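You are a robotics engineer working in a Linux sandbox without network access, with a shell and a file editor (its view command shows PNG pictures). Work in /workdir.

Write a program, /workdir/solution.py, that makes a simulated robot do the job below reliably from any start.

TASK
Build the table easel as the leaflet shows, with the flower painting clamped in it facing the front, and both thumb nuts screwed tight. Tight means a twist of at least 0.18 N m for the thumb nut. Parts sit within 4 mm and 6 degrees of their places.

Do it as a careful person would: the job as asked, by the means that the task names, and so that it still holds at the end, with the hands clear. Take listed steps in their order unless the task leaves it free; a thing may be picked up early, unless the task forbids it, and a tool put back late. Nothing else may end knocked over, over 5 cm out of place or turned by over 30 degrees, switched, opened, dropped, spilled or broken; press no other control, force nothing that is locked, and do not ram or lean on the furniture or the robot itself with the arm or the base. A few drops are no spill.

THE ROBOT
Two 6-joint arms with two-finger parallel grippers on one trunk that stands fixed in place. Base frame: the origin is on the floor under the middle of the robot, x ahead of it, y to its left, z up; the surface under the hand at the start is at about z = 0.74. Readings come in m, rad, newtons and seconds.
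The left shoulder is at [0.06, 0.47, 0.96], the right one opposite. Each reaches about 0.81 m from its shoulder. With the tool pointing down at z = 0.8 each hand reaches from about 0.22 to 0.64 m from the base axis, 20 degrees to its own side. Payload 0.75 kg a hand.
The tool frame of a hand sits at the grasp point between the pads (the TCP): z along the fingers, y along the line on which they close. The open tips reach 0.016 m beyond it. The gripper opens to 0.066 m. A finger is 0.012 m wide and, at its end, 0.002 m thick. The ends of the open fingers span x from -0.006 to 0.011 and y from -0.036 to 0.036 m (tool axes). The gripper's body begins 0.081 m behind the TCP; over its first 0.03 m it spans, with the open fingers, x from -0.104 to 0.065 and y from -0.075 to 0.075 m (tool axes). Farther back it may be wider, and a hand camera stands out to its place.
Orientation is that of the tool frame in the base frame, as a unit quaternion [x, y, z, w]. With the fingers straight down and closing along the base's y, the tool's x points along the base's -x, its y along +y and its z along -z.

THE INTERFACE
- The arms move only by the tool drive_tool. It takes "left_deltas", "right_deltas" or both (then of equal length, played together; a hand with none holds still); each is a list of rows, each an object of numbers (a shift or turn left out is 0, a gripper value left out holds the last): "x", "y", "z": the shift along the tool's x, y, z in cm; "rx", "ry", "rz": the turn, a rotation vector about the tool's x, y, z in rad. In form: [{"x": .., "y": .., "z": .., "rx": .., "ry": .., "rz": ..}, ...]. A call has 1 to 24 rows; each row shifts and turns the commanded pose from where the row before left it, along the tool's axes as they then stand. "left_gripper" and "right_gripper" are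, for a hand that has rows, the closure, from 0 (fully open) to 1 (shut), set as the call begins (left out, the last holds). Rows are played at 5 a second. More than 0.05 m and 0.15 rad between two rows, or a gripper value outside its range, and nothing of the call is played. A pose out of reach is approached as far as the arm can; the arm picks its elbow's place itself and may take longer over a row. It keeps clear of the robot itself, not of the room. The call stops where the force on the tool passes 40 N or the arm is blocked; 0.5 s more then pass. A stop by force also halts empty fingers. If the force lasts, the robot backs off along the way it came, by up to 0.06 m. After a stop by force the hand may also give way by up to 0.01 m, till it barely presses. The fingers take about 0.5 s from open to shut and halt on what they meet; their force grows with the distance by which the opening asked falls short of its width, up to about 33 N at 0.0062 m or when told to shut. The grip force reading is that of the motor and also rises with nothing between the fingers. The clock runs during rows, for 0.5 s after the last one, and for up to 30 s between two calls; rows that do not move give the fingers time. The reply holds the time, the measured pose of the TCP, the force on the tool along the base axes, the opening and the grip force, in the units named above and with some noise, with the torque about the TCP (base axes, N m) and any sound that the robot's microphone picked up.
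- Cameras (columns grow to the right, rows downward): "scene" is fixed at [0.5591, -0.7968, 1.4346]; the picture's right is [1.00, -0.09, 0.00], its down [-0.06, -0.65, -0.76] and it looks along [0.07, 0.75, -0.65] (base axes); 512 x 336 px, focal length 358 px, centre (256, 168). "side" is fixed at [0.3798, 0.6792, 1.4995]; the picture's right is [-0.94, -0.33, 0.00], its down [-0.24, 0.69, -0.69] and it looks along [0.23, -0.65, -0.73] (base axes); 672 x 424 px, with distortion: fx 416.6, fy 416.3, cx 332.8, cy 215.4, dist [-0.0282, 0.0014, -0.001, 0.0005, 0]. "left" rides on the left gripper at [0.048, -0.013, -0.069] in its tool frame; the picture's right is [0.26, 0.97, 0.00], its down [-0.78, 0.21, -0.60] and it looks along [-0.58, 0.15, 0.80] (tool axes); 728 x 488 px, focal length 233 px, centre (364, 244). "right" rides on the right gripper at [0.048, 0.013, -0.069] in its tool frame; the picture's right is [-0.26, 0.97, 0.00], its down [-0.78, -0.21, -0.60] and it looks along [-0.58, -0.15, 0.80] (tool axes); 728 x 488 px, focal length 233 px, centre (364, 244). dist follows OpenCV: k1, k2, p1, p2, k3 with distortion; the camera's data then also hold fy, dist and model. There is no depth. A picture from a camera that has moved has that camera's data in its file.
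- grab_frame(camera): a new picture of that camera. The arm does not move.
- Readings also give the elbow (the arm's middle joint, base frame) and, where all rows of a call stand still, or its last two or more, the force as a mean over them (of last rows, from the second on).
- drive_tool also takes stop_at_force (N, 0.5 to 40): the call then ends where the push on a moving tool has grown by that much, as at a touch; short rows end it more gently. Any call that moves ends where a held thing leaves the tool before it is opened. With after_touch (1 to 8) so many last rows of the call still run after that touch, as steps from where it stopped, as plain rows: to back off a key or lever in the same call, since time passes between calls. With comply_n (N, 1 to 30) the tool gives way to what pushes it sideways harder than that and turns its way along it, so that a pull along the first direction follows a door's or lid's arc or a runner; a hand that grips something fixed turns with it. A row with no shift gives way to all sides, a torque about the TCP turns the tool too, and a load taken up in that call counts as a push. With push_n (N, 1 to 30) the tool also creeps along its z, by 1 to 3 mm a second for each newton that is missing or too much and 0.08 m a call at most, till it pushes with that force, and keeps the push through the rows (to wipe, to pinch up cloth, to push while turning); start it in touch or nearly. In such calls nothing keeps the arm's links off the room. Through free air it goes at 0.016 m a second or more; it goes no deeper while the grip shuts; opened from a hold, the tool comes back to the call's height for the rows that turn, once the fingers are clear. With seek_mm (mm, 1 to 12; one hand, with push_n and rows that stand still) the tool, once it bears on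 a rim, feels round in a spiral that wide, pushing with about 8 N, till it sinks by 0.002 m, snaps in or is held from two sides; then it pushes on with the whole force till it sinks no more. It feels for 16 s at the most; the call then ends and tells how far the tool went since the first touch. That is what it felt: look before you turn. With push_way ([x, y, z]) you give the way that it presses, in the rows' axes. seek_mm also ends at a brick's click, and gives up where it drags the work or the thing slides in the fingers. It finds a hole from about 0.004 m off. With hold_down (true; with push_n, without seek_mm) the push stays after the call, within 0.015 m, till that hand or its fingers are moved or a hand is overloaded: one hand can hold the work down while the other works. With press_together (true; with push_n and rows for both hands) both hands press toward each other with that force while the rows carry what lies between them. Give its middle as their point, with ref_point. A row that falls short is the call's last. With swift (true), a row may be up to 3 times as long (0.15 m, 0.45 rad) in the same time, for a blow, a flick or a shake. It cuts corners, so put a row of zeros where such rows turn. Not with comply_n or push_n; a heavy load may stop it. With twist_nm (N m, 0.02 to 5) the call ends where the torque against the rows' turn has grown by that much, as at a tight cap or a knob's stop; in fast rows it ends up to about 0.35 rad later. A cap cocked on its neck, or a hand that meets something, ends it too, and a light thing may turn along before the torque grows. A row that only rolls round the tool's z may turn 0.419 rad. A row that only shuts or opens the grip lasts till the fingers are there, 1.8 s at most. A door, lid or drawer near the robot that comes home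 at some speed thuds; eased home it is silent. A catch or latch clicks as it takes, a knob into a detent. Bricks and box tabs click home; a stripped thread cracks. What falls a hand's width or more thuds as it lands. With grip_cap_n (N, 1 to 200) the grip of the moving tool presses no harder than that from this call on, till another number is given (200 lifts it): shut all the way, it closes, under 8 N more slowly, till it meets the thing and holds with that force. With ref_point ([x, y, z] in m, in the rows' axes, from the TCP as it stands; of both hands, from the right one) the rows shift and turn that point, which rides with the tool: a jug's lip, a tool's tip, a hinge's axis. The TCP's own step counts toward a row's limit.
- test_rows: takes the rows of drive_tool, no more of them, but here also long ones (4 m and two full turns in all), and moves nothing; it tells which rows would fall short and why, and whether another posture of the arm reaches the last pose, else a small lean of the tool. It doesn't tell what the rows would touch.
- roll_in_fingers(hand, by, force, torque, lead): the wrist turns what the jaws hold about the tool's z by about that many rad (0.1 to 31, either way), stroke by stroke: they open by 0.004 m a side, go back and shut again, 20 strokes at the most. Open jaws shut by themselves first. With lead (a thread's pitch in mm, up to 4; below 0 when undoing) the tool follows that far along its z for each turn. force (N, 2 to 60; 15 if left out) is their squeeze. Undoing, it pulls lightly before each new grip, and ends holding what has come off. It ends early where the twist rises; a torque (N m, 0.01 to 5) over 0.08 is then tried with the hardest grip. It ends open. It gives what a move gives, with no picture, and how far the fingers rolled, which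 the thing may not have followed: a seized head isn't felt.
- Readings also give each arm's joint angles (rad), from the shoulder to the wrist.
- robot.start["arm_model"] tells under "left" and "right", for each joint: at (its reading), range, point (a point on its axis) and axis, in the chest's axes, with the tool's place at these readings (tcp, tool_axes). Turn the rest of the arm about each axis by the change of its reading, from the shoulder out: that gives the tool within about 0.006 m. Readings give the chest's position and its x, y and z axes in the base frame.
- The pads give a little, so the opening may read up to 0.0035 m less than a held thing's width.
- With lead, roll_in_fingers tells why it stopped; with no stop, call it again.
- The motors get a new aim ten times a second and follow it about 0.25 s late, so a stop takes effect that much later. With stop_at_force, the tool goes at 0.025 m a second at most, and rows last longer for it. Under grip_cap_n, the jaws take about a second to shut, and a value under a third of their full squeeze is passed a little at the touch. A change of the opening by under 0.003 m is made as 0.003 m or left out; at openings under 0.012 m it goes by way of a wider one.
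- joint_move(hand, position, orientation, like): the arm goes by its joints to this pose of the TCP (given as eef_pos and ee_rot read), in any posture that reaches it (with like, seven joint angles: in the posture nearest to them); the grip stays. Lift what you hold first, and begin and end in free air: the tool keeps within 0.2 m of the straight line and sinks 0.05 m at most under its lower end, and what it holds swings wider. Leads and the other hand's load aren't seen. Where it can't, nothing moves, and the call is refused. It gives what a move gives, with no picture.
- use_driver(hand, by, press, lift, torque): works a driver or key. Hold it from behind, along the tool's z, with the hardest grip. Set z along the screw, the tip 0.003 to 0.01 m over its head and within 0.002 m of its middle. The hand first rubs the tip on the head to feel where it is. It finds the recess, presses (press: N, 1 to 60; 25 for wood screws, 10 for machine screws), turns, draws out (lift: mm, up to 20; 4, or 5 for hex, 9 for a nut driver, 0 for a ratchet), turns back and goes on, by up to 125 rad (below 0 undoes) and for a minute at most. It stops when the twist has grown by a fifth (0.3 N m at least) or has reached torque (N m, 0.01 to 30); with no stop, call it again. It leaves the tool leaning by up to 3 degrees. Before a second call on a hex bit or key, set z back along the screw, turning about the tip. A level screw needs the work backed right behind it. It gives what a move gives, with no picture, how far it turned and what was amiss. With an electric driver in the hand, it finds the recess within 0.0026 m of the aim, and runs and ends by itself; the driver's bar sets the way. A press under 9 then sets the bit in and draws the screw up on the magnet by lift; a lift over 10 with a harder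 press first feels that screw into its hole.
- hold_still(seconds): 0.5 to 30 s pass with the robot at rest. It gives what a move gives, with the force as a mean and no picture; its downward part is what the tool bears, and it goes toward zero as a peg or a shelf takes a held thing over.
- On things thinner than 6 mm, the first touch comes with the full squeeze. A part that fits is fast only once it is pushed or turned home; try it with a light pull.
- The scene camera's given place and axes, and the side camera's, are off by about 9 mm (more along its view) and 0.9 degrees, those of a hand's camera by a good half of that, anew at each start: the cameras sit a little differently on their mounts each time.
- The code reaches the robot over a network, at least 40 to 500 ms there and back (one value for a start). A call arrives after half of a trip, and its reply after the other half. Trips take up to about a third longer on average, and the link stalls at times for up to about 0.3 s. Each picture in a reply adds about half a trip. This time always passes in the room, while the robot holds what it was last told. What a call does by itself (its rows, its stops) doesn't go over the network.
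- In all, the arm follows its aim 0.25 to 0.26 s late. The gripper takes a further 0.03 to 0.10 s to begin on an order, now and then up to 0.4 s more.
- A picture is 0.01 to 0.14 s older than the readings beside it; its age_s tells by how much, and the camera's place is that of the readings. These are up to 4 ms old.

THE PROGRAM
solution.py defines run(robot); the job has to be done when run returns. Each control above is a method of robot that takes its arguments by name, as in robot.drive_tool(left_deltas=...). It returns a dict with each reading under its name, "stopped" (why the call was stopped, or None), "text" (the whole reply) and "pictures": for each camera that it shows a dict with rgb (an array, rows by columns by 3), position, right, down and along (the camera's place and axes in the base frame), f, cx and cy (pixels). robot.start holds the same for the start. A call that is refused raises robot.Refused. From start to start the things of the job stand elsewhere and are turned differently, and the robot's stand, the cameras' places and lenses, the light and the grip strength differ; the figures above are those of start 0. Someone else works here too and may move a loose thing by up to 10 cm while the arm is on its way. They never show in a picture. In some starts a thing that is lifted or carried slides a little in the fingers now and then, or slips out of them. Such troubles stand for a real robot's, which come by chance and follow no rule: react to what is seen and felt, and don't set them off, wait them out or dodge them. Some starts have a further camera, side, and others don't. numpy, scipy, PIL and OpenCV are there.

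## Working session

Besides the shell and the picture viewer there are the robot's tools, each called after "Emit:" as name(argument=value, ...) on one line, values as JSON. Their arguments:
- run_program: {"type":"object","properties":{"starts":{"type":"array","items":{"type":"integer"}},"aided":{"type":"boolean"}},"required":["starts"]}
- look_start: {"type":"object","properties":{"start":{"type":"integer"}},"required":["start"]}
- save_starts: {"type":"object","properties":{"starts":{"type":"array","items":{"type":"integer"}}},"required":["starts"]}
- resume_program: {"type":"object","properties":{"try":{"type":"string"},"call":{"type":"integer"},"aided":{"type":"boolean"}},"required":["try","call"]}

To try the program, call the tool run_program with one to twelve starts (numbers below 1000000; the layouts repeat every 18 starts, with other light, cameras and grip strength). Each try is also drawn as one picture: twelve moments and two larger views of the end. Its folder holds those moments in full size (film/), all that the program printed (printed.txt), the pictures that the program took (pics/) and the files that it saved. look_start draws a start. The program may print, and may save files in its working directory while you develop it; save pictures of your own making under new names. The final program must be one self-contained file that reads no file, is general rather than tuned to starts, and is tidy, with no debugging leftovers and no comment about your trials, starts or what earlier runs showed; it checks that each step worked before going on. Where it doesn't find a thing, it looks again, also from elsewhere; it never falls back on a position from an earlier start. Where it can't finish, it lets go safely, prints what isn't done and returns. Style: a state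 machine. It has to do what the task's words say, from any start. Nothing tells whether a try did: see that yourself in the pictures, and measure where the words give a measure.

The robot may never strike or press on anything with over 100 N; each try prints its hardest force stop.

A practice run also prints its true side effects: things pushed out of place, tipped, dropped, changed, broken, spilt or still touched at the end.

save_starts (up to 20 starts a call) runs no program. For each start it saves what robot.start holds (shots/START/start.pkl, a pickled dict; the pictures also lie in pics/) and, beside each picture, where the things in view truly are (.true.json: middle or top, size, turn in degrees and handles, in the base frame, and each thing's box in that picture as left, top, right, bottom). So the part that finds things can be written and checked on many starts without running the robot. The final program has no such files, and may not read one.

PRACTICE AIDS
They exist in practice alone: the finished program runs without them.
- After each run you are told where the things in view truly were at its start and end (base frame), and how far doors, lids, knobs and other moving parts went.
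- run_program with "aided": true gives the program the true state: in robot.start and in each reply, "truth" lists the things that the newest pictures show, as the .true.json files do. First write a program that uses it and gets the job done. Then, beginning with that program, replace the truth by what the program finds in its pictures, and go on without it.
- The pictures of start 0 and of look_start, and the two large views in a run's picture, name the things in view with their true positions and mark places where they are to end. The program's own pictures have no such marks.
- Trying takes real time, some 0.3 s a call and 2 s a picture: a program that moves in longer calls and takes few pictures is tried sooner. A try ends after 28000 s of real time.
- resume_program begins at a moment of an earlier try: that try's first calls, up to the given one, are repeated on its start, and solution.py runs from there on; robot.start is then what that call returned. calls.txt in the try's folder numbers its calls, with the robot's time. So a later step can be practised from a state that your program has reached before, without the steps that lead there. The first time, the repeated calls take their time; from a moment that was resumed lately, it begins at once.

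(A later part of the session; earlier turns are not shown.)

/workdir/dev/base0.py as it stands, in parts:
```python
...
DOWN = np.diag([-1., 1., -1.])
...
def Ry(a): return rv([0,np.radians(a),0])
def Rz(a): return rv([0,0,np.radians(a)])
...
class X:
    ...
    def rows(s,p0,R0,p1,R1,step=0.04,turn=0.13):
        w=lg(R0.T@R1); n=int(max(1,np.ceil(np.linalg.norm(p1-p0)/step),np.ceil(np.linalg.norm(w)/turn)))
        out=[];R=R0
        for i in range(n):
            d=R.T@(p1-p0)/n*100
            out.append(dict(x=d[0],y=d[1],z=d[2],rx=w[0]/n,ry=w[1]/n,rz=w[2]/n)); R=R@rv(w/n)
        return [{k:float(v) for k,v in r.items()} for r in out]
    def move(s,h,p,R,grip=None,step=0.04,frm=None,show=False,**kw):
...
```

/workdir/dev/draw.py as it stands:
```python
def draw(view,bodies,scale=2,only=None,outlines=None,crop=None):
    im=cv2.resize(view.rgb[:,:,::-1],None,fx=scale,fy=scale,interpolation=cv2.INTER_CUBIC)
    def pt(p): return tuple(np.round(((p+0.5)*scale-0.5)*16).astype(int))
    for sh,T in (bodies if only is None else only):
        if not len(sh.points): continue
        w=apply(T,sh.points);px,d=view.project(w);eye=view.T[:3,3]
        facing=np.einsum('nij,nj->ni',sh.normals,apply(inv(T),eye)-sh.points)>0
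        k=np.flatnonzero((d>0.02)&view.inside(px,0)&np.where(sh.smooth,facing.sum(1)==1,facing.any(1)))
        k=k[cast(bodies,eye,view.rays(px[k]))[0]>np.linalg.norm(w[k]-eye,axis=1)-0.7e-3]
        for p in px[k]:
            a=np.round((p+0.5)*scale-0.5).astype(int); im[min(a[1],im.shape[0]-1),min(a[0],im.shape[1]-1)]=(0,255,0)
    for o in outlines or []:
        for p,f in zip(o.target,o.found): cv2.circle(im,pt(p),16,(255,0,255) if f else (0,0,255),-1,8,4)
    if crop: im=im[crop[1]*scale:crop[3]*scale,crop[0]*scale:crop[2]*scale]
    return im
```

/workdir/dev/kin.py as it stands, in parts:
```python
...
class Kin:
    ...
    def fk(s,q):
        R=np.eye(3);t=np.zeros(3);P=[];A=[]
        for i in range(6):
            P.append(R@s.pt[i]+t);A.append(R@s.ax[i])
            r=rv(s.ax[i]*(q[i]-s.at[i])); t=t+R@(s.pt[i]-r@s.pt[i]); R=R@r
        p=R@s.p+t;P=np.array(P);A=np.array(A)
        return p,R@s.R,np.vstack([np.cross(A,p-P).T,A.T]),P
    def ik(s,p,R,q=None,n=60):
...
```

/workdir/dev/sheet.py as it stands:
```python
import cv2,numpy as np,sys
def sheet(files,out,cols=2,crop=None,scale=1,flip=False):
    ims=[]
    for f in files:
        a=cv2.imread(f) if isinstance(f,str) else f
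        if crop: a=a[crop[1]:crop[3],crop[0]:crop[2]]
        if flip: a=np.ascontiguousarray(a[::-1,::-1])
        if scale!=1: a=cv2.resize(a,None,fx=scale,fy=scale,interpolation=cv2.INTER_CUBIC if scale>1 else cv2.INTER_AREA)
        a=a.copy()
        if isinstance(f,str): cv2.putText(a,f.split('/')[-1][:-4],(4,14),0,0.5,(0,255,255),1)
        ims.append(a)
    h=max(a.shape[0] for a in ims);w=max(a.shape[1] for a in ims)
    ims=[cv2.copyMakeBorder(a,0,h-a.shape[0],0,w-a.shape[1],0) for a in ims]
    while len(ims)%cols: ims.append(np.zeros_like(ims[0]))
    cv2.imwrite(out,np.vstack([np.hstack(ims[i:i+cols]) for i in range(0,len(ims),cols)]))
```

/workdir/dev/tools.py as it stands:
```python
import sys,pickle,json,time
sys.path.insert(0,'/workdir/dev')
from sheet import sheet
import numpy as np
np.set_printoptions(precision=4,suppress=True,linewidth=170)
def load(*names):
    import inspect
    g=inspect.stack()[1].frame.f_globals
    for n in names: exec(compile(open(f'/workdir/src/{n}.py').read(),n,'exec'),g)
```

View /workdir/start0/pics/000_side.png

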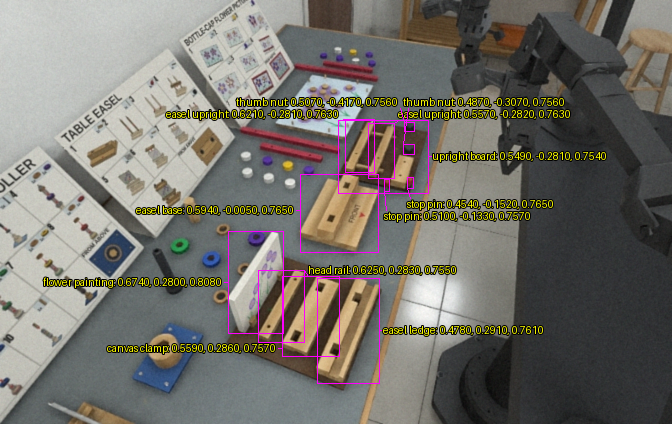

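View /workdir/start0/pics/000_scene.png

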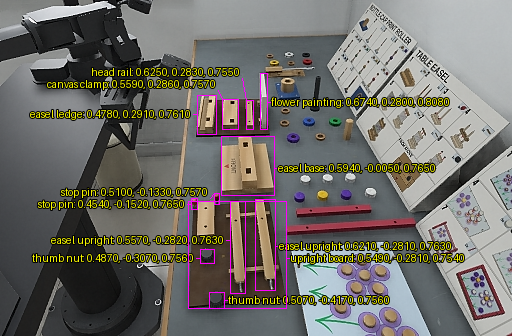

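```bash
cd /workdir; cat dev/t5.py dev/t4.py dev/t3.py dev/e1.py; cat shots/0/pics/000_scene.true.json | head -c 5000; ls runs/005_start7 runs/008_start25
```

```text
from t4 import *
exec(open('/workdir/dev/draw.py').read())
for run in ('007_start25',):
    LL=pickle.load(open(f'/workdir/runs/{run}/log.pkl','rb'))
    for h in('left','right'):
        D=[]
        for n,r in LL[1:]:
            if h in r['pictures']:
                v=View(r['pictures'][h]);rr=r['reading'];T=inv(pose(rr[h+'_eef_pos'],Rotation.from_quat(rr[h+'_ee_rot']).as_matrix()))@v.T
                D.append(np.r_[T[:3,3]*1000,rotvec(T[:3,:3])/DEG])
        print(h,np.mean(D,0),np.std(D,0))
F=dict(zt=15.5,xt0=-1.5,xt1=9,yt=2,xr0=-16.5,xr1=24.5,yi=2.3,yo=17,yi1=2.3,yo1=17,y0=0.0)
def fingers(F,op):
    S=[]
    for s in(-1,1):
        o=op*500+F['y0']
        S.append(Solid([(x,s*(o+y),F['zt']) for x in(F['xt0'],F['xt1']) for y in(0,F['yt'])]+[(F['xr0'],s*(o+F['yi']),-30),(F['xr0'],s*(o+F['yo']),-30),(F['xr1'],s*(o+F['yi1']),-30),(F['xr1'],s*(o+F['yo1']),-30)],BLACK))
        S.append(Solid([(x,s*(o+y),z) for z,xs,ys in((-24,(-15.5,23.5),(1.5,16)),(-40,(-22,35),(2,24)),(-58,(-26,37),(2,26)),(-76,(-20,28),(0,26))) for x in xs for y in ys],BLACK,False))
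    return Shape(S,0.5*MM)
if __name__=='__main__':
    ims=[]
    for n in('a13','a14','a17','a22'):
        v=view(n);h=list(L[n]['pictures'])[0];T=tool(n,h);v.rgb=(255*(v.rgb/255.)**0.6).astype(np.uint8)
        ims.append(draw(v,[(fingers(F,L[n]['reading'][h+'_opening']),T)],1))
    sheet(ims,'/workdir/v/a.png')
from tools import *
load('a_geom','b_shapes','d_vision')
from kin import Kin
L=pickle.load(open('/workdir/runs/008_start25/log.pkl','rb'));start=L[0][1];L=dict(L[1:])
cal={'right':(np.array([0.9546,0.0064,0.0847,-2.7601,-0.3348,0.7072])/57,np.r_[np.array([-4.1155,-4.4404,-1.6374])/1e3,np.array([0.3723,-0.4354,0.7502])/57]),
'left':(np.array([0.6784,-0.0208,0.1548,-1.7509,-0.4306,-1.3818])/57,np.r_[np.array([-2.7033,-1.2284,-8.346])/1e3,np.array([-0.2287,0.9153,-1.7065])/57])}
def corr(r,h):
    K=Kin(start['arm_model'][h]);q=np.array(r[h+'_joint angles'])[[0,1,3,4,5,6]]
    return pose(*K.fk(q+cal[h][0])[:2])@inv(pose(*K.fk(q)[:2]))
def view(n):
    r=L[n];h=list(r['pictures'])[0];v=View(r['pictures'][h]);m=cal[h][1]
    v.T=corr(r['reading'],h)@v.T@pose(m[:3],rot(m[3:]));return v
def tool(n,h='right'):
    r=L[n]['reading'];return corr(r,h)@pose(r[h+'_eef_pos'],Rotation.from_quat(r[h+'_ee_rot']).as_matrix())
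def rect(n,axis,c,ur=(-115,85),zr=(-160,25),s=3.5):
    v=view(n);T=tool(n);u,z=np.meshgrid(np.arange(*ur,1/s),np.arange(*zr,1/s))
    P=np.stack([u,u*0+c,z],-1) if axis=='x' else np.stack([u*0+c,u,z],-1)
    px=v.project(apply(T,P*MM))[0];im=(255*(sample(v.rgb[:,:,::-1].copy(),px)/255.)**0.6).astype(np.uint8)
    for a in range(-200,200,10):
        for b in range(-200,200,10):
            cv2.circle(im,(int((a-ur[0])*s),int((b-zr[0])*s)),2 if a%50==0 and b%50==0 else 1,(0,0,255) if a==0 or b==0 else (255,128,0),-1)
    cv2.putText(im,f'{n} {axis} {c} eye {np.round(apply(inv(T),v.T[:3,3])*1000)}',(5,15),0,0.5,(0,0,255))
    return im
if __name__=='__main__':
    sheet([rect('a1','x',35),rect('a0','x',0),rect('a3','y',-5,(-100,100)),rect('a12','y',5,(-100,100))],'/workdir/v/a.png')
from tools import *
load('a_geom')
from kin import Kin
D=pickle.load(open('ba1.pkl','rb'))
for run in('007_start7','007_start25'):
    start=pickle.load(open(f'/workdir/runs/{run}/log.pkl','rb'))[0][1]
    for h in('right','left'):
        K=Kin(start['arm_model'][h]);V=[v for v in D['V'] if v['run']==run and v['cam']==h and v['med']<0.27 and v['n']>300]
        A=[];E=[];prev=None;fk=[]
        for v in V:
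            r=v['reading'];q=np.array(r[h+'_joint angles'])[[0,1,3,4,5,6]];p,R,J,P=K.fk(q)
            Tt=pose(r[h+'_eef_pos'],Rotation.from_quat(r[h+'_ee_rot']).as_matrix());fk.append(gap(Tt,pose(p,R)))
            c=v['T0'][:3,3];ax=J[3:].T;Jc=np.vstack([np.cross(ax,c-P).T,ax.T]);Rc=v['T0'][:3,:3]
            M=np.zeros((6,6));M[:3,:3]=Rc;M[3:,3:]=Rc
            # gravity torques
            cm=[(P[1]+P[2])/2,(P[2]+P[4])/2,P[4]+(p-P[4])*0.4+R[:,0]*-0.01];ms=[0.8,0.7,0.9];fr=[1,3,5]
            tau=np.array([sum(m*9.81*ax[j]@np.cross(cc-P[j],-Z) for cc,m,f in zip(cm,ms,fr) if j<=f) for j in range(6)])
            v['tau']=tau;v['q']=q;v['J']=Jc;v['M']=M;v['P']=P;v['ax']=ax
            E.append(gap(v['T'],v['T0']))
        E=np.array(E);fk=np.array(fk)
        print(run,h,len(V),'fk dev',np.abs(fk).max(0)*[1e3,1e3,1e3,57,57,57]);print('  raw rms',np.sqrt((E**2).mean(0))*[1e3,1e3,1e3,57,57,57])
        W=np.array([1e3]*3+[200]*3)
        for name,f in (('off+mount',lambda v:np.c_[v['J'],v['M']]),('+flex',lambda v:np.c_[v['J'],v['M'],v['J'][:,1:5]*v['tau'][1:5]]),('+flex+sign',lambda v:np.c_[v['J'],v['M'],v['J'][:,1:5]*v['tau'][1:5],v['J'][:,3:5]*np.tanh(v['tau'][3:5]/0.1)]),('+gain',lambda v:np.c_[v['J'],v['M'],v['J'][:,1:5]*v['tau'][1:5],v['J']*v['q']])):
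            A=np.vstack([f(v)*W[:,None] for v in V]);b=(E*W).ravel();x=np.linalg.solve(A.T@A+np.eye(A.shape[1])*100,A.T@b);r=(b-A@x).reshape(-1,6)/W
            print('  ',name,'rms',np.sqrt((r**2).mean(0))*[1e3,1e3,1e3,57,57,57],'\n        dq',x[:6]*57,'mount',x[6:9]*1e3,x[9:12]*57,'rest',x[12:]*57)
def run(robot):
    x=X(robot)
    i=0
    def go(h,p,R,grip=None,cams=None):
        nonlocal i
        x.move(h,p,R,frm=x.pose(h),grip=grip)
        if grip is not None: x.last=robot.drive_tool(**{h+'_deltas':[{}]*3})
        for c in cams or []:
            r=x.snap(c,'a%d'%i); r['reading']=x.last; i+=1
    x.log.append(('start',robot.start))
    go('left',[0.35,0.3,1.05],DOWN)
    go('right',[0.33,-0.25,1.05],DOWN)
    L=Rz(-70)@Ry(-70)@DOWN
    go('left',[0.33,0.0,1.13],L)
    for a in (0,30,60,90,120,150,180):
        go('right',[0.36,-0.15,1.05],Rz(a)@DOWN,cams=['left'])
    go('right',[0.36,-0.15,1.05],Rz(90)@DOWN,grip=1.0,cams=['left','right'])
    go('right',[0.36,-0.15,1.05],Rz(0)@DOWN,grip=1.0,cams=['left'])
    for a in (-30,-60,-90):
        go('right',[0.36,-0.15,1.05],Rz(a)@DOWN,grip=0.0,cams=['left'])
    go('left',[0.35,0.3,1.05],DOWN)
    go('right',[0.45,-0.3,1.05],DOWN)
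    go('right',[0.55,-0.3,1.15],Ry(-90)@DOWN)
    go('left',[0.45,0.3,1.05],DOWN)
    go('left',[0.55,0.3,1.15],Ry(-90)@DOWN)
    for g in (0,0.25,0.5,0.75,1.0):
        go('right',[0.55,-0.3,1.15],Ry(-90)@DOWN,grip=g,cams=['right'])
        go('left',[0.55,0.3,1.15],Ry(-90)@DOWN,grip=g,cams=['left'])
        print(g,x.last['left_opening'],x.last['right_opening'])
    x.save()
{"time_s": 0.0, "things": [{"name": "easel upright", "centre": [0.557, -0.282, 0.763], "size": [0.022, 0.014, 0.255], "yaw": -180.0, "tilt": 90, "foot_top_z": [0.756, 0.77], "box": [230, 201, 245, 293]}, {"name": "stop pin", "centre": [0.454, -0.152, 0.765], "size": [0.013, 0.013, 0.034], "yaw": 72.0, "tilt": 0, "foot_top_z": [0.748, 0.782], "box": [191, 198, 197, 209]}, {"name": "easel upright", "centre": [0.621, -0.281, 0.763], "size": [0.022, 0.014, 0.255], "yaw": -180.0, "tilt": 90, "foot_top_z": [0.756, 0.77], "box": [255, 199, 275, 290]}, {"name": "stop pin", "centre": [0.51, -0.133, 0.757], "size": [0.013, 0.013, 0.034], "yaw": 164.0, "tilt": 0, "foot_top_z": [0.74, 0.774], "box": [214, 193, 219, 204]}, {"name": "easel ledge", "centre": [0.478, 0.291, 0.761], "size": [0.21, 0.051, 0.026], "yaw": -93.0, "tilt": 0, "foot_top_z": [0.748, 0.774], "box": [197, 95, 216, 134]}, {"name": "flower painting", "centre": [0.674, 0.28, 0.808], "size": [0.17, 0.015, 0.12], "yaw": -93.0, "tilt": 0, "foot_top_z": [0.748, 0.868], "box": [260, 73, 267, 129]}, {"name": "canvas clamp", "centre": [0.559, 0.286, 0.757], "size": [0.166, 0.051, 0.018], "yaw": -93.0, "tilt": 0, "foot_top_z": [0.748, 0.766], "box": [222, 99, 238, 129]}, {"name": "head rail", "centre": [0.625, 0.283, 0.755], "size": [0.166, 0.022, 0.014], "yaw": -93.0, "tilt": 0, "foot_top_z": [0.748, 0.762], "box": [246, 100, 253, 129]}, {"name": "thumb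 nut", "centre": [0.487, -0.307, 0.756], "size": [0.029, 0.029, 0.017], "yaw": 90.0, "tilt": 0, "foot_top_z": [0.748, 0.765], "box": [200, 249, 214, 263]}, {"name": "thumb nut", "centre": [0.507, -0.417, 0.756], "size": [0.029, 0.029, 0.017], "yaw": 84.0, "tilt": 0, "foot_top_z": [0.748, 0.765], "box": [209, 292, 224, 308]}, {"name": "upright board", "centre": [0.549, -0.281, 0.754], "size": [0.28, 0.2, 0.028], "yaw": -90.0, "tilt": 0, "foot_top_z": [0.74, 0.768], "box": [188, 201, 286, 308]}, {"name": "easel base", "centre": [0.594, -0.005, 0.765], "size": [0.2, 0.14, 0.051], "yaw": -90.0, "tilt": 0, "foot_top_z": [0.74, 0.791], "box": [221, 136, 274, 195]}]}runs/005_start7:
a0.png
a1.png
a10.png
a11.png
a12.png
a13.png
a14.png
a15.png
a16.png
a17.png
a18.png
a19.png
a2.png
a20.png
a21.png
a22.png
a23.png
a24.png
a25.png
a26.png
a27.png
a28.png
a29.png
a3.png
a4.png
a5.png
a6.png
a7.png
a8.png
a9.png
calls.txt
film
film.png
log.pkl
pics
printed.txt
solution.py

runs/008_start25:
a0.png
a1.png
a10.png
a11.png
a12.png
a13.png
a14.png
a15.png
a16.png
a17.png
a18.png
a19.png
a2.png
a20.png
a21.png
a22.png
a3.png
a4.png
a5.png
a6.png
a7.png
a8.png
a9.png
calls.txt
film
film.png
log.pkl
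pics
printed.txt
solution.py
```

```bash
cd /workdir; python -c "
import sys; sys.path.insert(0,'dev')
from sheet import sheet
sheet(['runs/005_start7/a%d.png'%i for i in (0,1,2,3,4,5)],'v/a.png',cols=2,flip=True)
sheet(['runs/005_start7/a%d.png'%i for i in (6,8,10,12,14,16)],'v/b.png',cols=2,flip=True)
"
```

```text
(no output)
```

View /workdir/v/a.png

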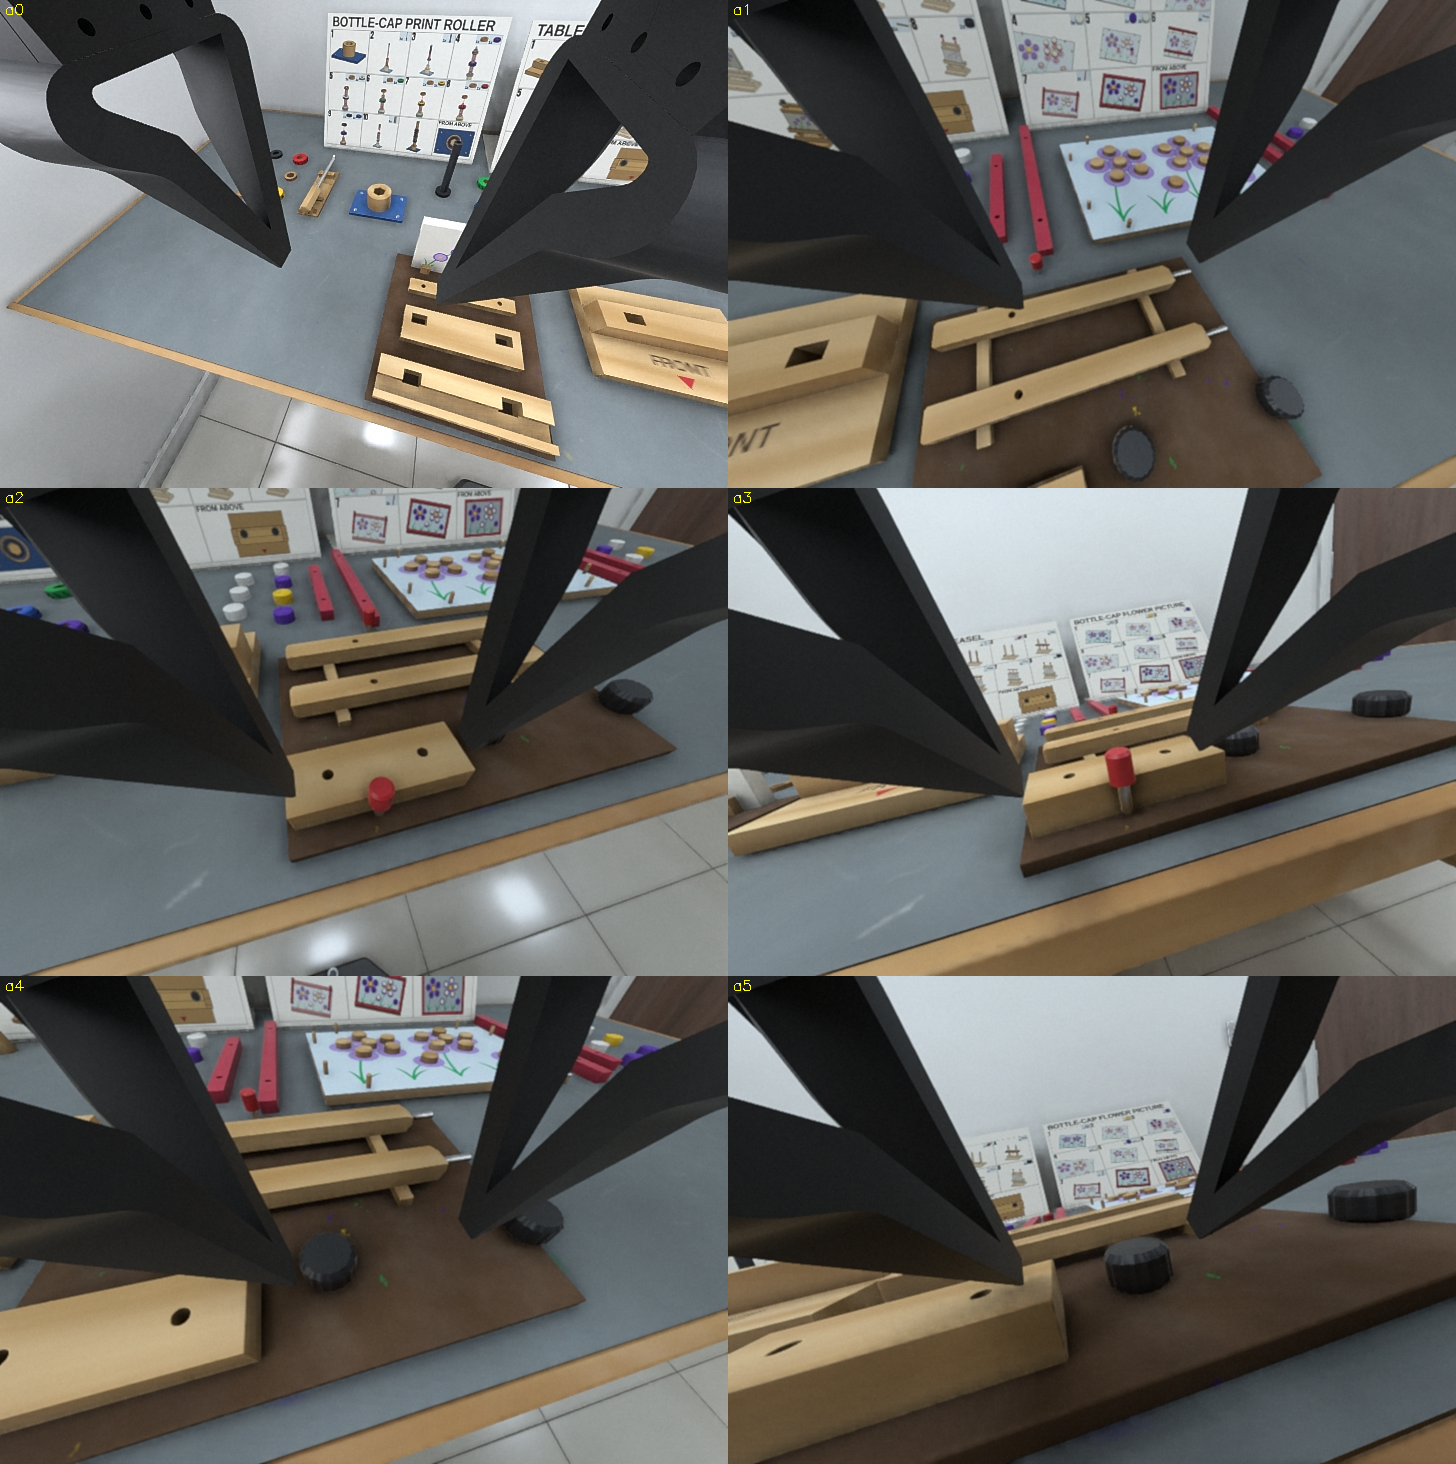

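View /workdir/v/b.png

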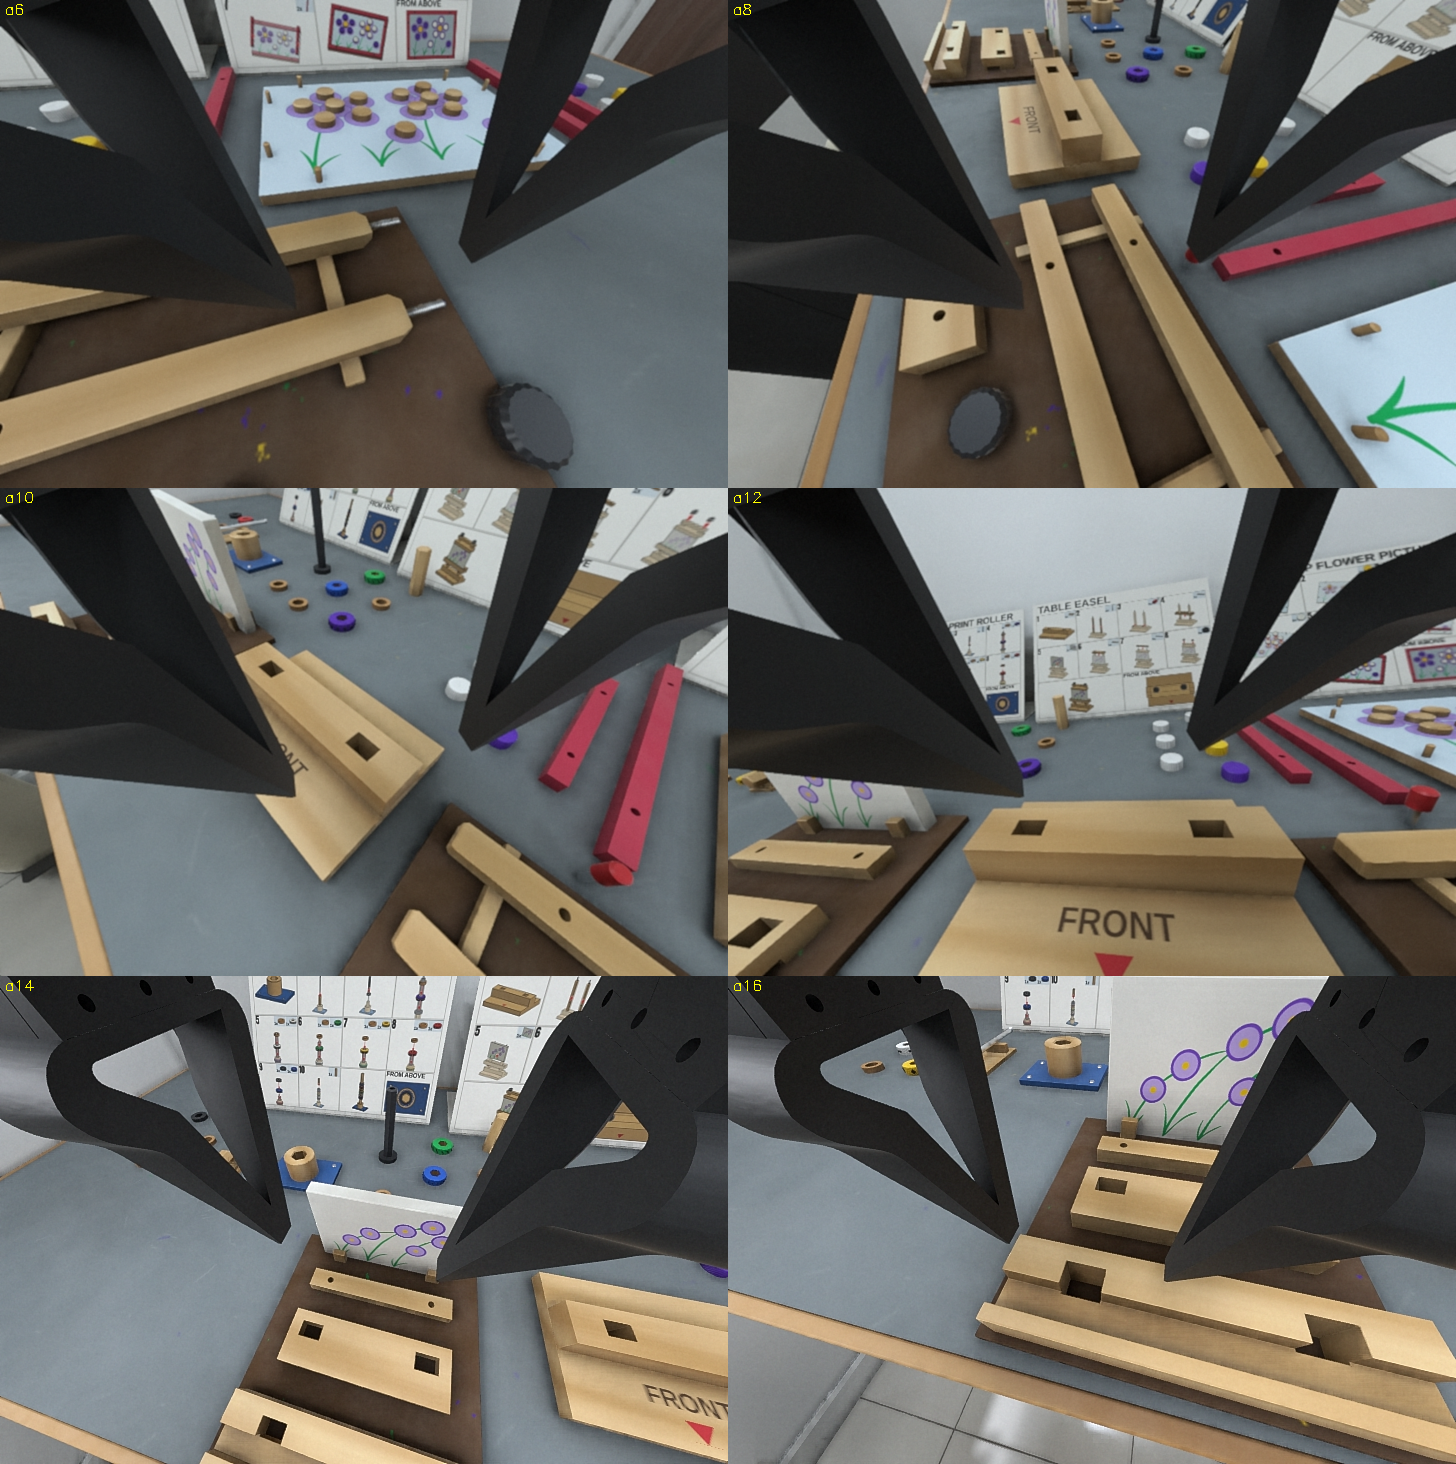

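```bash
cd /workdir; cat > dev/e2.py <<'EOF'
def run(robot):
    x=X(robot); H=('left','right')
    K={h:Kin(robot.start['arm_model'][h]) for h in H}
    LOG=[]
    def qm(h): return np.array(x.last[h+'_joint angles'])[[0,1,3,4,5,6]]
    def step(dq,tag,n=1,extra=0):
        a={}
        for h in H:
            p0,R0=x.cmd[h]; rows=[]
            for k in range(n):
                Q[h]=Q[h]+dq/n
                p,R=K[h].fk(Q[h])[:2]
                rows+=x.rows(p0,R0,p,R); p0,R0=p,R
            x.cmd[h]=(p,R); a[h+'_deltas']=rows+[{}]*extra
        x.last=robot.drive_tool(**a)
        LOG.append((tag,{h:Q[h].copy() for h in H},{k:v for k,v in x.last.items() if k not in('pictures','truth')}))
    for tag,P in enumerate([dict(left=([0.40,0.30,0.92],DOWN),right=([0.42,-0.30,0.92],DOWN)),
              dict(left=([0.45,0.08,1.03],Rz(-50)@Ry(-40)@DOWN),right=([0.45,-0.08,0.92],Rz(15)@Ry(-65)@DOWN))]):
        for h in H: x.move(h,*P[h])
        Q={h:K[h].ik(*P[h],qm(h))[0] for h in H}
        s=np.radians([.1,.1,.1,.3,.3,.3])
        for d,n in ((1,14),(-1,28),(1,14)):
            for k in range(n): step(d*s,tag)
        for k in range(3): step(0*s,tag,extra=8)
        for d in (1,-1,1,-1): 
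            step(d*s*20,tag,n=3); step(0*s,tag)
    pickle.dump((robot.start['arm_model'],{h:(robot.start[h+'_eef_pos'],robot.start[h+'_ee_rot']) for h in H},LOG),open('log.pkl','wb'))
    print(x.last['left_eef_pos'],x.last['left_ee_rot'],x.last['left_joint angles'],x.last['left_opening'])
    p=robot.grab_frame(camera='left')['pictures']['left'];print({k:v for k,v in p.items() if k!='rgb'})
    print(robot.start['arm_model']['left'])
EOF
cat dev/base0.py dev/kin.py dev/e2.py > solution.py
python - <<'EOF'
import json,glob
for n in range(18):
    T={}
    for f in glob.glob(f'shots/{n}/pics/*.true.json'):
        for t in json.load(open(f))['things']: T[(t['name'],tuple(t['centre']))]=t
    g=lambda s:[t for t in T.values() if t['name']==s]
    b=g('easel base')[0]['centre']
    r=lambda t:'(%d %d %d|%d)'%((t['centre'][0]-b[0])*1000,(t['centre'][1]-b[1])*1000,t['centre'][2]*1000-740,t['yaw']+90)
    print(n,b[:2],'UB',*map(r,g('upright board')),'RB',*map(r,g('rail board')),'pt',*map(r,g('flower painting')),'pin',*map(r,g('stop pin')),'nut',*map(r,g('thumb nut')),'ledge',*map(r,g('easel ledge')))
EOF
```

```text
0 [0.594, -0.005] UB (-44 -276 14|0) RB pt (80 285 68|-3) pin (-139 -147 25|162) (-83 -128 17|254) nut (-106 -302 16|180) (-86 -412 16|174) ledge (-115 296 21|-3)
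1 [0.594, -0.005] UB (-45 -295 14|4) RB pt (72 290 68|2) pin (-92 -161 25|-10) (-135 -154 17|227) nut (-99 -305 16|-18) (-95 -422 16|92) ledge (-124 284 21|2)
2 [0.594, 0.045] UB (-50 -268 14|-4) RB (-16 297 14|-4) pt (88 291 68|-4) pin (-160 -340 17|-13) (-153 -394 25|151) nut (-130 -296 16|54) (-119 -357 16|176) ledge (-106 303 21|-4)
3 [0.594, -0.005] UB (-60 -289 14|4) RB pt (84 286 68|4) pin (-107 -189 27|-27) (-19 -135 17|226) nut (-131 -289 16|241) (-117 -386 16|184) ledge (-111 273 21|4)
4 [0.544, 0.045] UB (-45 -268 14|3) RB (-41 245 14|-3) pt (63 239 68|-3) pin (-147 -151 25|229) (-78 -213 25|120) nut (-125 -282 16|-45) (-135 -423 14|209) ledge (-132 250 21|-3)
5 [0.544, 0.095] UB (-47 -307 14|-5) RB (-43 241 14|-2) pt (60 236 68|-2) pin (-147 -241 17|164) (-142 -178 17|211) nut (-90 -303 16|247) (-109 -372 16|100) ledge (-135 245 21|-2)
6 [0.594, 0.045] UB (-49 -293 14|-5) RB (-35 268 14|-7) pt (67 255 68|-7) pin (-128 -165 26|248) (-157 -271 17|234) nut (-112 -313 16|175) (-131 -363 16|250) ledge (-132 319 21|170)
7 [0.494, 0.045] UB (-65 -262 14|1) RB (-53 285 14|-1) pt (51 283 68|-1) pin (-153 -178 27|267) (62 -228 17|122) nut (-111 -275 16|139) (-112 -401 16|72) ledge (-145 287 21|-1)
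8 [0.494, 0.045] UB (-48 -288 14|-2) RB (-22 234 14|1) pt (82 235 68|1) pin (-149 -152 17|208) (59 -217 17|241) nut (-111 -311 16|178) (-101 -395 16|150) ledge (-152 234 19|180)
9 [0.594, 0.045] UB (-50 -292 14|3) RB (-32 274 14|-1) pt (72 272 68|-1) pin (-88 -167 25|113) (55 -250 17|103) nut (-118 -309 16|125) (-124 -374 16|247) ledge (-134 231 21|14)
10 [0.494, -0.005] UB (-59 -290 14|8) RB (-23 305 14|-2) pt (81 301 68|-2) pin (-29 -124 17|165) (38 -236 17|263) nut (-135 -320 16|-47) (-106 -391 16|188) ledge (-113 308 21|-2)
11 [0.544, -0.055] UB (-36 -263 14|-2) RB (-39 236 14|1) pt (64 237 68|1) pin (-145 -226 17|-34) (-64 -141 25|249) nut (-98 -286 16|178) (-117 -407 14|224) ledge (-131 235 21|1)
12 [0.544, 0.095] UB (-36 -291 14|2) RB pt (78 237 68|-6) pin (-144 -152 17|85) (-89 -331 25|-70) nut (-107 -284 16|205) (-120 -386 16|108) ledge (-116 257 21|-6)
13 [0.594, 0.045] UB (-50 -264 14|-2) RB (-29 257 14|-8) pt (74 242 68|-8) pin (-149 -385 25|219) (-86 -471 6|91) nut (-98 -274 16|195) (-112 -328 16|57) ledge (-120 269 21|-8)
14 [0.594, -0.005] UB (-48 -291 14|3) RB pt (93 283 68|3) pin (-72 -288 14|133) (-145 -239 25|262) nut (-104 -338 16|-40) (-105 -387 16|183) ledge (-106 237 21|172)
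15 [0.544, -0.055] UB (-59 -271 14|-3) RB (-23 259 14|1) pt (80 262 68|1) pin (-153 -189 25|-15) (59 -344 17|86) nut (-122 -292 16|177) (-110 -361 16|57) ledge (-111 228 21|185)
16 [0.594, -0.055] UB (-47 -296 14|3) RB (-24 297 14|3) pt (81 303 68|3) pin (-78 -180 15|0) (-147 -354 17|217) nut (-111 -297 16|163) (-85 -418 16|-35) ledge (-133 371 21|18)
17 [0.544, 0.045] UB (-37 -276 14|-2) RB (-19 253 14|-3) pt (84 246 68|-3) pin (-98 -257 25|264) (-145 -324 17|10) nut (-92 -346 16|-48) (-103 -412 16|194) ledge (-111 258 21|-3)
```

Emit:
run_program(starts=[7,20])

```text
start 7: the program ran to its end; ended at 138 s after 139 calls; force stops 0; side effects: none; picture: runs/009_start7/film.png
truly, at the start (base frame, m): easel upright middle [0.437, -0.217, 0.763], turned -179.0 degrees; stop pin middle [0.34, -0.133, 0.767], turned 177.0 degrees; easel upright middle [0.501, -0.216, 0.763], turned -179.0 degrees; stop pin middle [0.556, -0.184, 0.757], turned 32.0 degrees; easel ledge middle [0.349, 0.332, 0.761], turned -91.0 degrees; flower painting middle [0.545, 0.328, 0.808], turned -91.0 degrees; canvas clamp middle [0.43, 0.331, 0.757], turned -91.0 degrees; head rail middle [0.496, 0.329, 0.755], turned -91.0 degrees; thumb nut middle [0.382, -0.23, 0.756], turned 49.0 degrees; thumb nut middle [0.381, -0.357, 0.756], turned -18.0 degrees; upright board middle [0.429, -0.217, 0.754], turned -89.0 degrees; easel base middle [0.494, 0.045, 0.765], turned -90.0 degrees; rail board middle [0.44, 0.33, 0.754], turned -91.0 degrees; violet bottle cap middle [0.631, -0.084, 0.746], turned -21.0 degrees; white bottle cap middle [0.659, -0.019, 0.746], turned 77.0 degrees
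truly, at the end (base frame, m): easel upright middle [0.437, -0.217, 0.763], turned -179.0 degrees; stop pin middle [0.34, -0.133, 0.767], turned 177.0 degrees; easel upright middle [0.501, -0.216, 0.763], turned -179.0 degrees; stop pin middle [0.556, -0.184, 0.757], turned 32.0 degrees; easel ledge middle [0.349, 0.332, 0.761], turned -91.0 degrees; flower painting middle [0.545, 0.328, 0.808], turned -91.0 degrees; canvas clamp middle [0.43, 0.331, 0.757], turned -91.0 degrees; head rail middle [0.496, 0.329, 0.755], turned -91.0 degrees; thumb nut middle [0.382, -0.23, 0.756], turned 49.0 degrees; thumb nut middle [0.381, -0.357, 0.756], turned -18.0 degrees; easel base middle [0.494, 0.045, 0.765], turned -90.0 degrees; upright board middle [0.429, -0.217, 0.754], turned -89.0 degrees; violet bottle cap middle [0.631, -0.084, 0.746], turned -21.0 degrees; white bottle cap middle [0.659, -0.019, 0.746], turned 77.0 degrees; yellow bottle cap middle [0.694, -0.085, 0.746], turned -99.0 degrees; short frame bar middle [0.709, -0.142, 0.747], turned -1.0 degrees
[0.4483, 0.0803, 1.0185] [0.395, 0.857, -0.144, 0.297] [0.759, 0.253, 0.0, 1.522, 0.119, 0.702, -0.171] 0.066
{'position': array([0.3865, 0.1343, 1.0438]), 'right': array([ 0.6071,  0.776 , -0.1709]), 'down': array([ 0.3178, -0.0399,  0.9473]), 'along': array([ 0.7283, -0.6295, -0.2708]), 'f': 233.3, 'cx': 364.0, 'cy': 244.0, 'age_s': 0.033}
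{'at': [0.87685, 0.13806, 0.0, 1.37881, 0.00017, 1.64672, 0.87301], 'range': [[-3.05433, 3.05433], [-1.81514, 1.22173], [0.0, 0.0], [0.03491, 3.10669], [-3.05433, 3.05433], [-1.8326, 2.19911], [-3.05433, 3.05433]], 'point': [[0.06, 0.47, -0.048], [0.06, 0.47, 0.0], [0.06, 0.47, 0.0], [0.1241, 0.3929, 0.289], [0.2518, 0.2394, 0.2997], [0.3157, 0.1626, 0.3051], [0.3142, 0.1644, 0.2004]], 'axis': [[0.0, 0.0, -1.0], [0.7688, 0.6395, 0.0], [0.0, 0.0, 0.0], [0.7688, 0.6395, 0.0], [-0.6386, 0.7676, -0.0539], [0.7688, 0.6395, -0.0001], [0.0142, -0.0169, 0.9998]], 'slides': [False, False, False, False, False, False, False], 'tcp': [0.3129, 0.166, 0.1054], 'tool_axes': [[-0.9999, 0.0029, 0.0134], [0.0032, 0.9999, 0.0168], [-0.0134, 0.0169, -0.9998]]}

start 20: the program ran to its end; ended at 161 s after 139 calls; force stops 0; side effects: none; picture: runs/009_start20/film.png
truly, at the start (base frame, m): easel upright middle [0.551, -0.224, 0.763], turned 176.0 degrees; stop pin middle [0.433, -0.296, 0.757], turned -103.0 degrees; easel upright middle [0.615, -0.228, 0.763], turned 176.0 degrees; stop pin middle [0.44, -0.35, 0.765], turned 61.0 degrees; easel ledge middle [0.487, 0.348, 0.761], turned -94.0 degrees; flower painting middle [0.682, 0.336, 0.808], turned -94.0 degrees; canvas clamp middle [0.568, 0.343, 0.757], turned -94.0 degrees; head rail middle [0.634, 0.339, 0.755], turned -94.0 degrees; thumb nut middle [0.463, -0.251, 0.756], turned -36.0 degrees; thumb nut middle [0.475, -0.312, 0.756], turned 86.0 degrees; upright board middle [0.543, -0.223, 0.754], turned -94.0 degrees; easel base middle [0.594, 0.045, 0.765], turned -90.0 degrees; rail board middle [0.578, 0.342, 0.754], turned -94.0 degrees
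truly, at the end (base frame, m): easel upright middle [0.551, -0.224, 0.763], turned 176.0 degrees; stop pin middle [0.433, -0.296, 0.757], turned -103.0 degrees; easel upright middle [0.615, -0.228, 0.763], turned 176.0 degrees; stop pin middle [0.44, -0.35, 0.765], turned 61.0 degrees; easel ledge middle [0.487, 0.348, 0.761], turned -94.0 degrees; flower painting middle [0.682, 0.336, 0.808], turned -94.0 degrees; canvas clamp middle [0.568, 0.343, 0.757], turned -94.0 degrees; head rail middle [0.634, 0.339, 0.755], turned -94.0 degrees; thumb nut middle [0.463, -0.251, 0.756], turned -36.0 degrees; thumb nut middle [0.475, -0.312, 0.756], turned 86.0 degrees; upright board middle [0.543, -0.223, 0.754], turned -94.0 degrees; easel base middle [0.594, 0.045, 0.765], turned -90.0 degrees; violet bottle cap middle [0.731, -0.084, 0.746], turned -21.0 degrees; white bottle cap middle [0.759, -0.019, 0.746], turned 77.0 degrees; yellow bottle cap middle [0.794, -0.085, 0.746], turned -99.0 degrees; short frame bar middle [0.809, -0.142, 0.747], turned -1.0 degrees
[0.4457, 0.0813, 1.0179] [0.396, 0.858, -0.145, 0.294] [0.759, 0.246, 0.0, 1.531, 0.126, 0.703, -0.173] 0.066
{'position': array([0.3848, 0.1347, 1.0434]), 'right': array([ 0.6064,  0.7756, -0.1755]), 'down': array([ 0.3228, -0.0384,  0.9457]), 'along': array([ 0.7267, -0.6301, -0.2736]), 'f': 233.3, 'cx': 364.0, 'cy': 244.0, 'age_s': 0.032}
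{'at': [0.90338, 0.28344, 0.0, 1.33849, 0.00035, 1.54182, 0.89867], 'range': [[-3.05433, 3.05433], [-1.81514, 1.22173], [0.0, 0.0], [0.03491, 3.10669], [-3.05433, 3.05433], [-1.8326, 2.19911], [-3.05433, 3.05433]], 'point': [[0.06, 0.47, -0.048], [0.06, 0.47, 0.0], [0.06, 0.47, 0.0], [0.1473, 0.3592, 0.2714], [0.2709, 0.2023, 0.2612], [0.3327, 0.1239, 0.2561], [0.3313, 0.1257, 0.1514]], 'axis': [[0.0, 0.0, -1.0], [0.7855, 0.6189, 0.0], [0.0, 0.0, 0.0], [0.7855, 0.6189, 0.0], [-0.6181, 0.7844, 0.051], [0.7855, 0.6189, -0.0003], [0.014, -0.0172, 0.9998]], 'slides': [False, False, False, False, False, False, False], 'tcp': [0.33, 0.1273, 0.0564], 'tool_axes': [[-0.9999, 0.0038, 0.0132], [0.004, 0.9998, 0.0172], [-0.0132, 0.0172, -0.9998]]}
```

```bash
cd /workdir; python -c "import matplotlib; print(matplotlib.__version__)"; cat > dev/plot.py <<'EOF'
import cv2,numpy as np
def plot(series,w=420,h=240,title=''):
    im=np.full((h,w,3),255,np.uint8)
    xs=np.concatenate([np.asarray(s[0],float) for s in series]);ys=np.concatenate([np.asarray(s[1],float) for s in series])
    x0,x1,y0,y1=xs.min(),xs.max()+1e-9,ys.min(),ys.max()+1e-9
    f=lambda x,y:(int(40+(x-x0)/(x1-x0)*(w-50)),int(h-20-(y-y0)/(y1-y0)*(h-40)))
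    if y0<0<y1: cv2.line(im,f(x0,0),f(x1,0),(200,200,200))
    for (X,Y),c in zip(series,[(200,0,0),(0,0,220),(0,150,0),(0,150,200),(150,0,150),(90,90,90)]*3):
        P=[f(a,b) for a,b in zip(X,Y)]
        for a,b in zip(P,P[1:]): cv2.line(im,a,b,c,1,16)
        for a in P: cv2.circle(im,a,1,c,-1)
    for t,p in(('%.3g'%y1,(0,24)),('%.3g'%y0,(0,h-20)),('%.3g'%x0,(40,h-5)),('%.3g'%x1,(w-45,h-5)),(title,(60,12))): cv2.putText(im,t,p,0,0.4,(0,0,0))
    return im
EOF
cat > dev/t6.py <<'EOF'
from tools import *
from plot import plot
from kin import *
ims=[]
for run,h in(('009_start7','left'),('009_start20','right')):
    M,S,LOG=pickle.load(open(f'/workdir/runs/{run}/log.pkl','rb'));K=Kin(M[h])
    for tag in(0,1):
        L=[l for l in LOG if l[0]==tag]
        C=np.array([l[1][h] for l in L]);Q=np.array([K.ik(np.array(l[2][h+'_eef_pos']),Rot.from_quat(l[2][h+'_ee_rot']).as_matrix(),l[1][h])[0] for l in L])
        print(run,h,tag,np.degrees(C[0]).round(0))
        for j in range(6): ims.append(plot([(range(len(C)),np.degrees(C[:,j]-Q[:,j])),(range(len(C)),np.degrees(np.clip(C[:,j]-C[-1,j],-.03,.03))/4+np.degrees(C[:,j]-Q[:,j]).mean())],w=300,h=220,title=f'{h} {tag} j{j}'))
sheet(ims,'/workdir/v/a.png',cols=6)
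EOF
cd dev; python t6.py
```

```text
009_start7 left 0 [ 27.  10. 106.   0.  65.  27.]
009_start7 left 1 [ 44.  14.  87.   7.  40. -10.]
009_start20 right 0 [ 25.  13. 101.   0.  67.  26.]
009_start20 right 1 [  58.   25.  107. -102.   39.  127.]Traceback (most recent call last):
  File "<string>", line 1, in <module>
    import matplotlib; print(matplotlib.__version__)
    ^^^^^^^^^^^^^^^^^
ModuleNotFoundError: No module named 'matplotlib'
```

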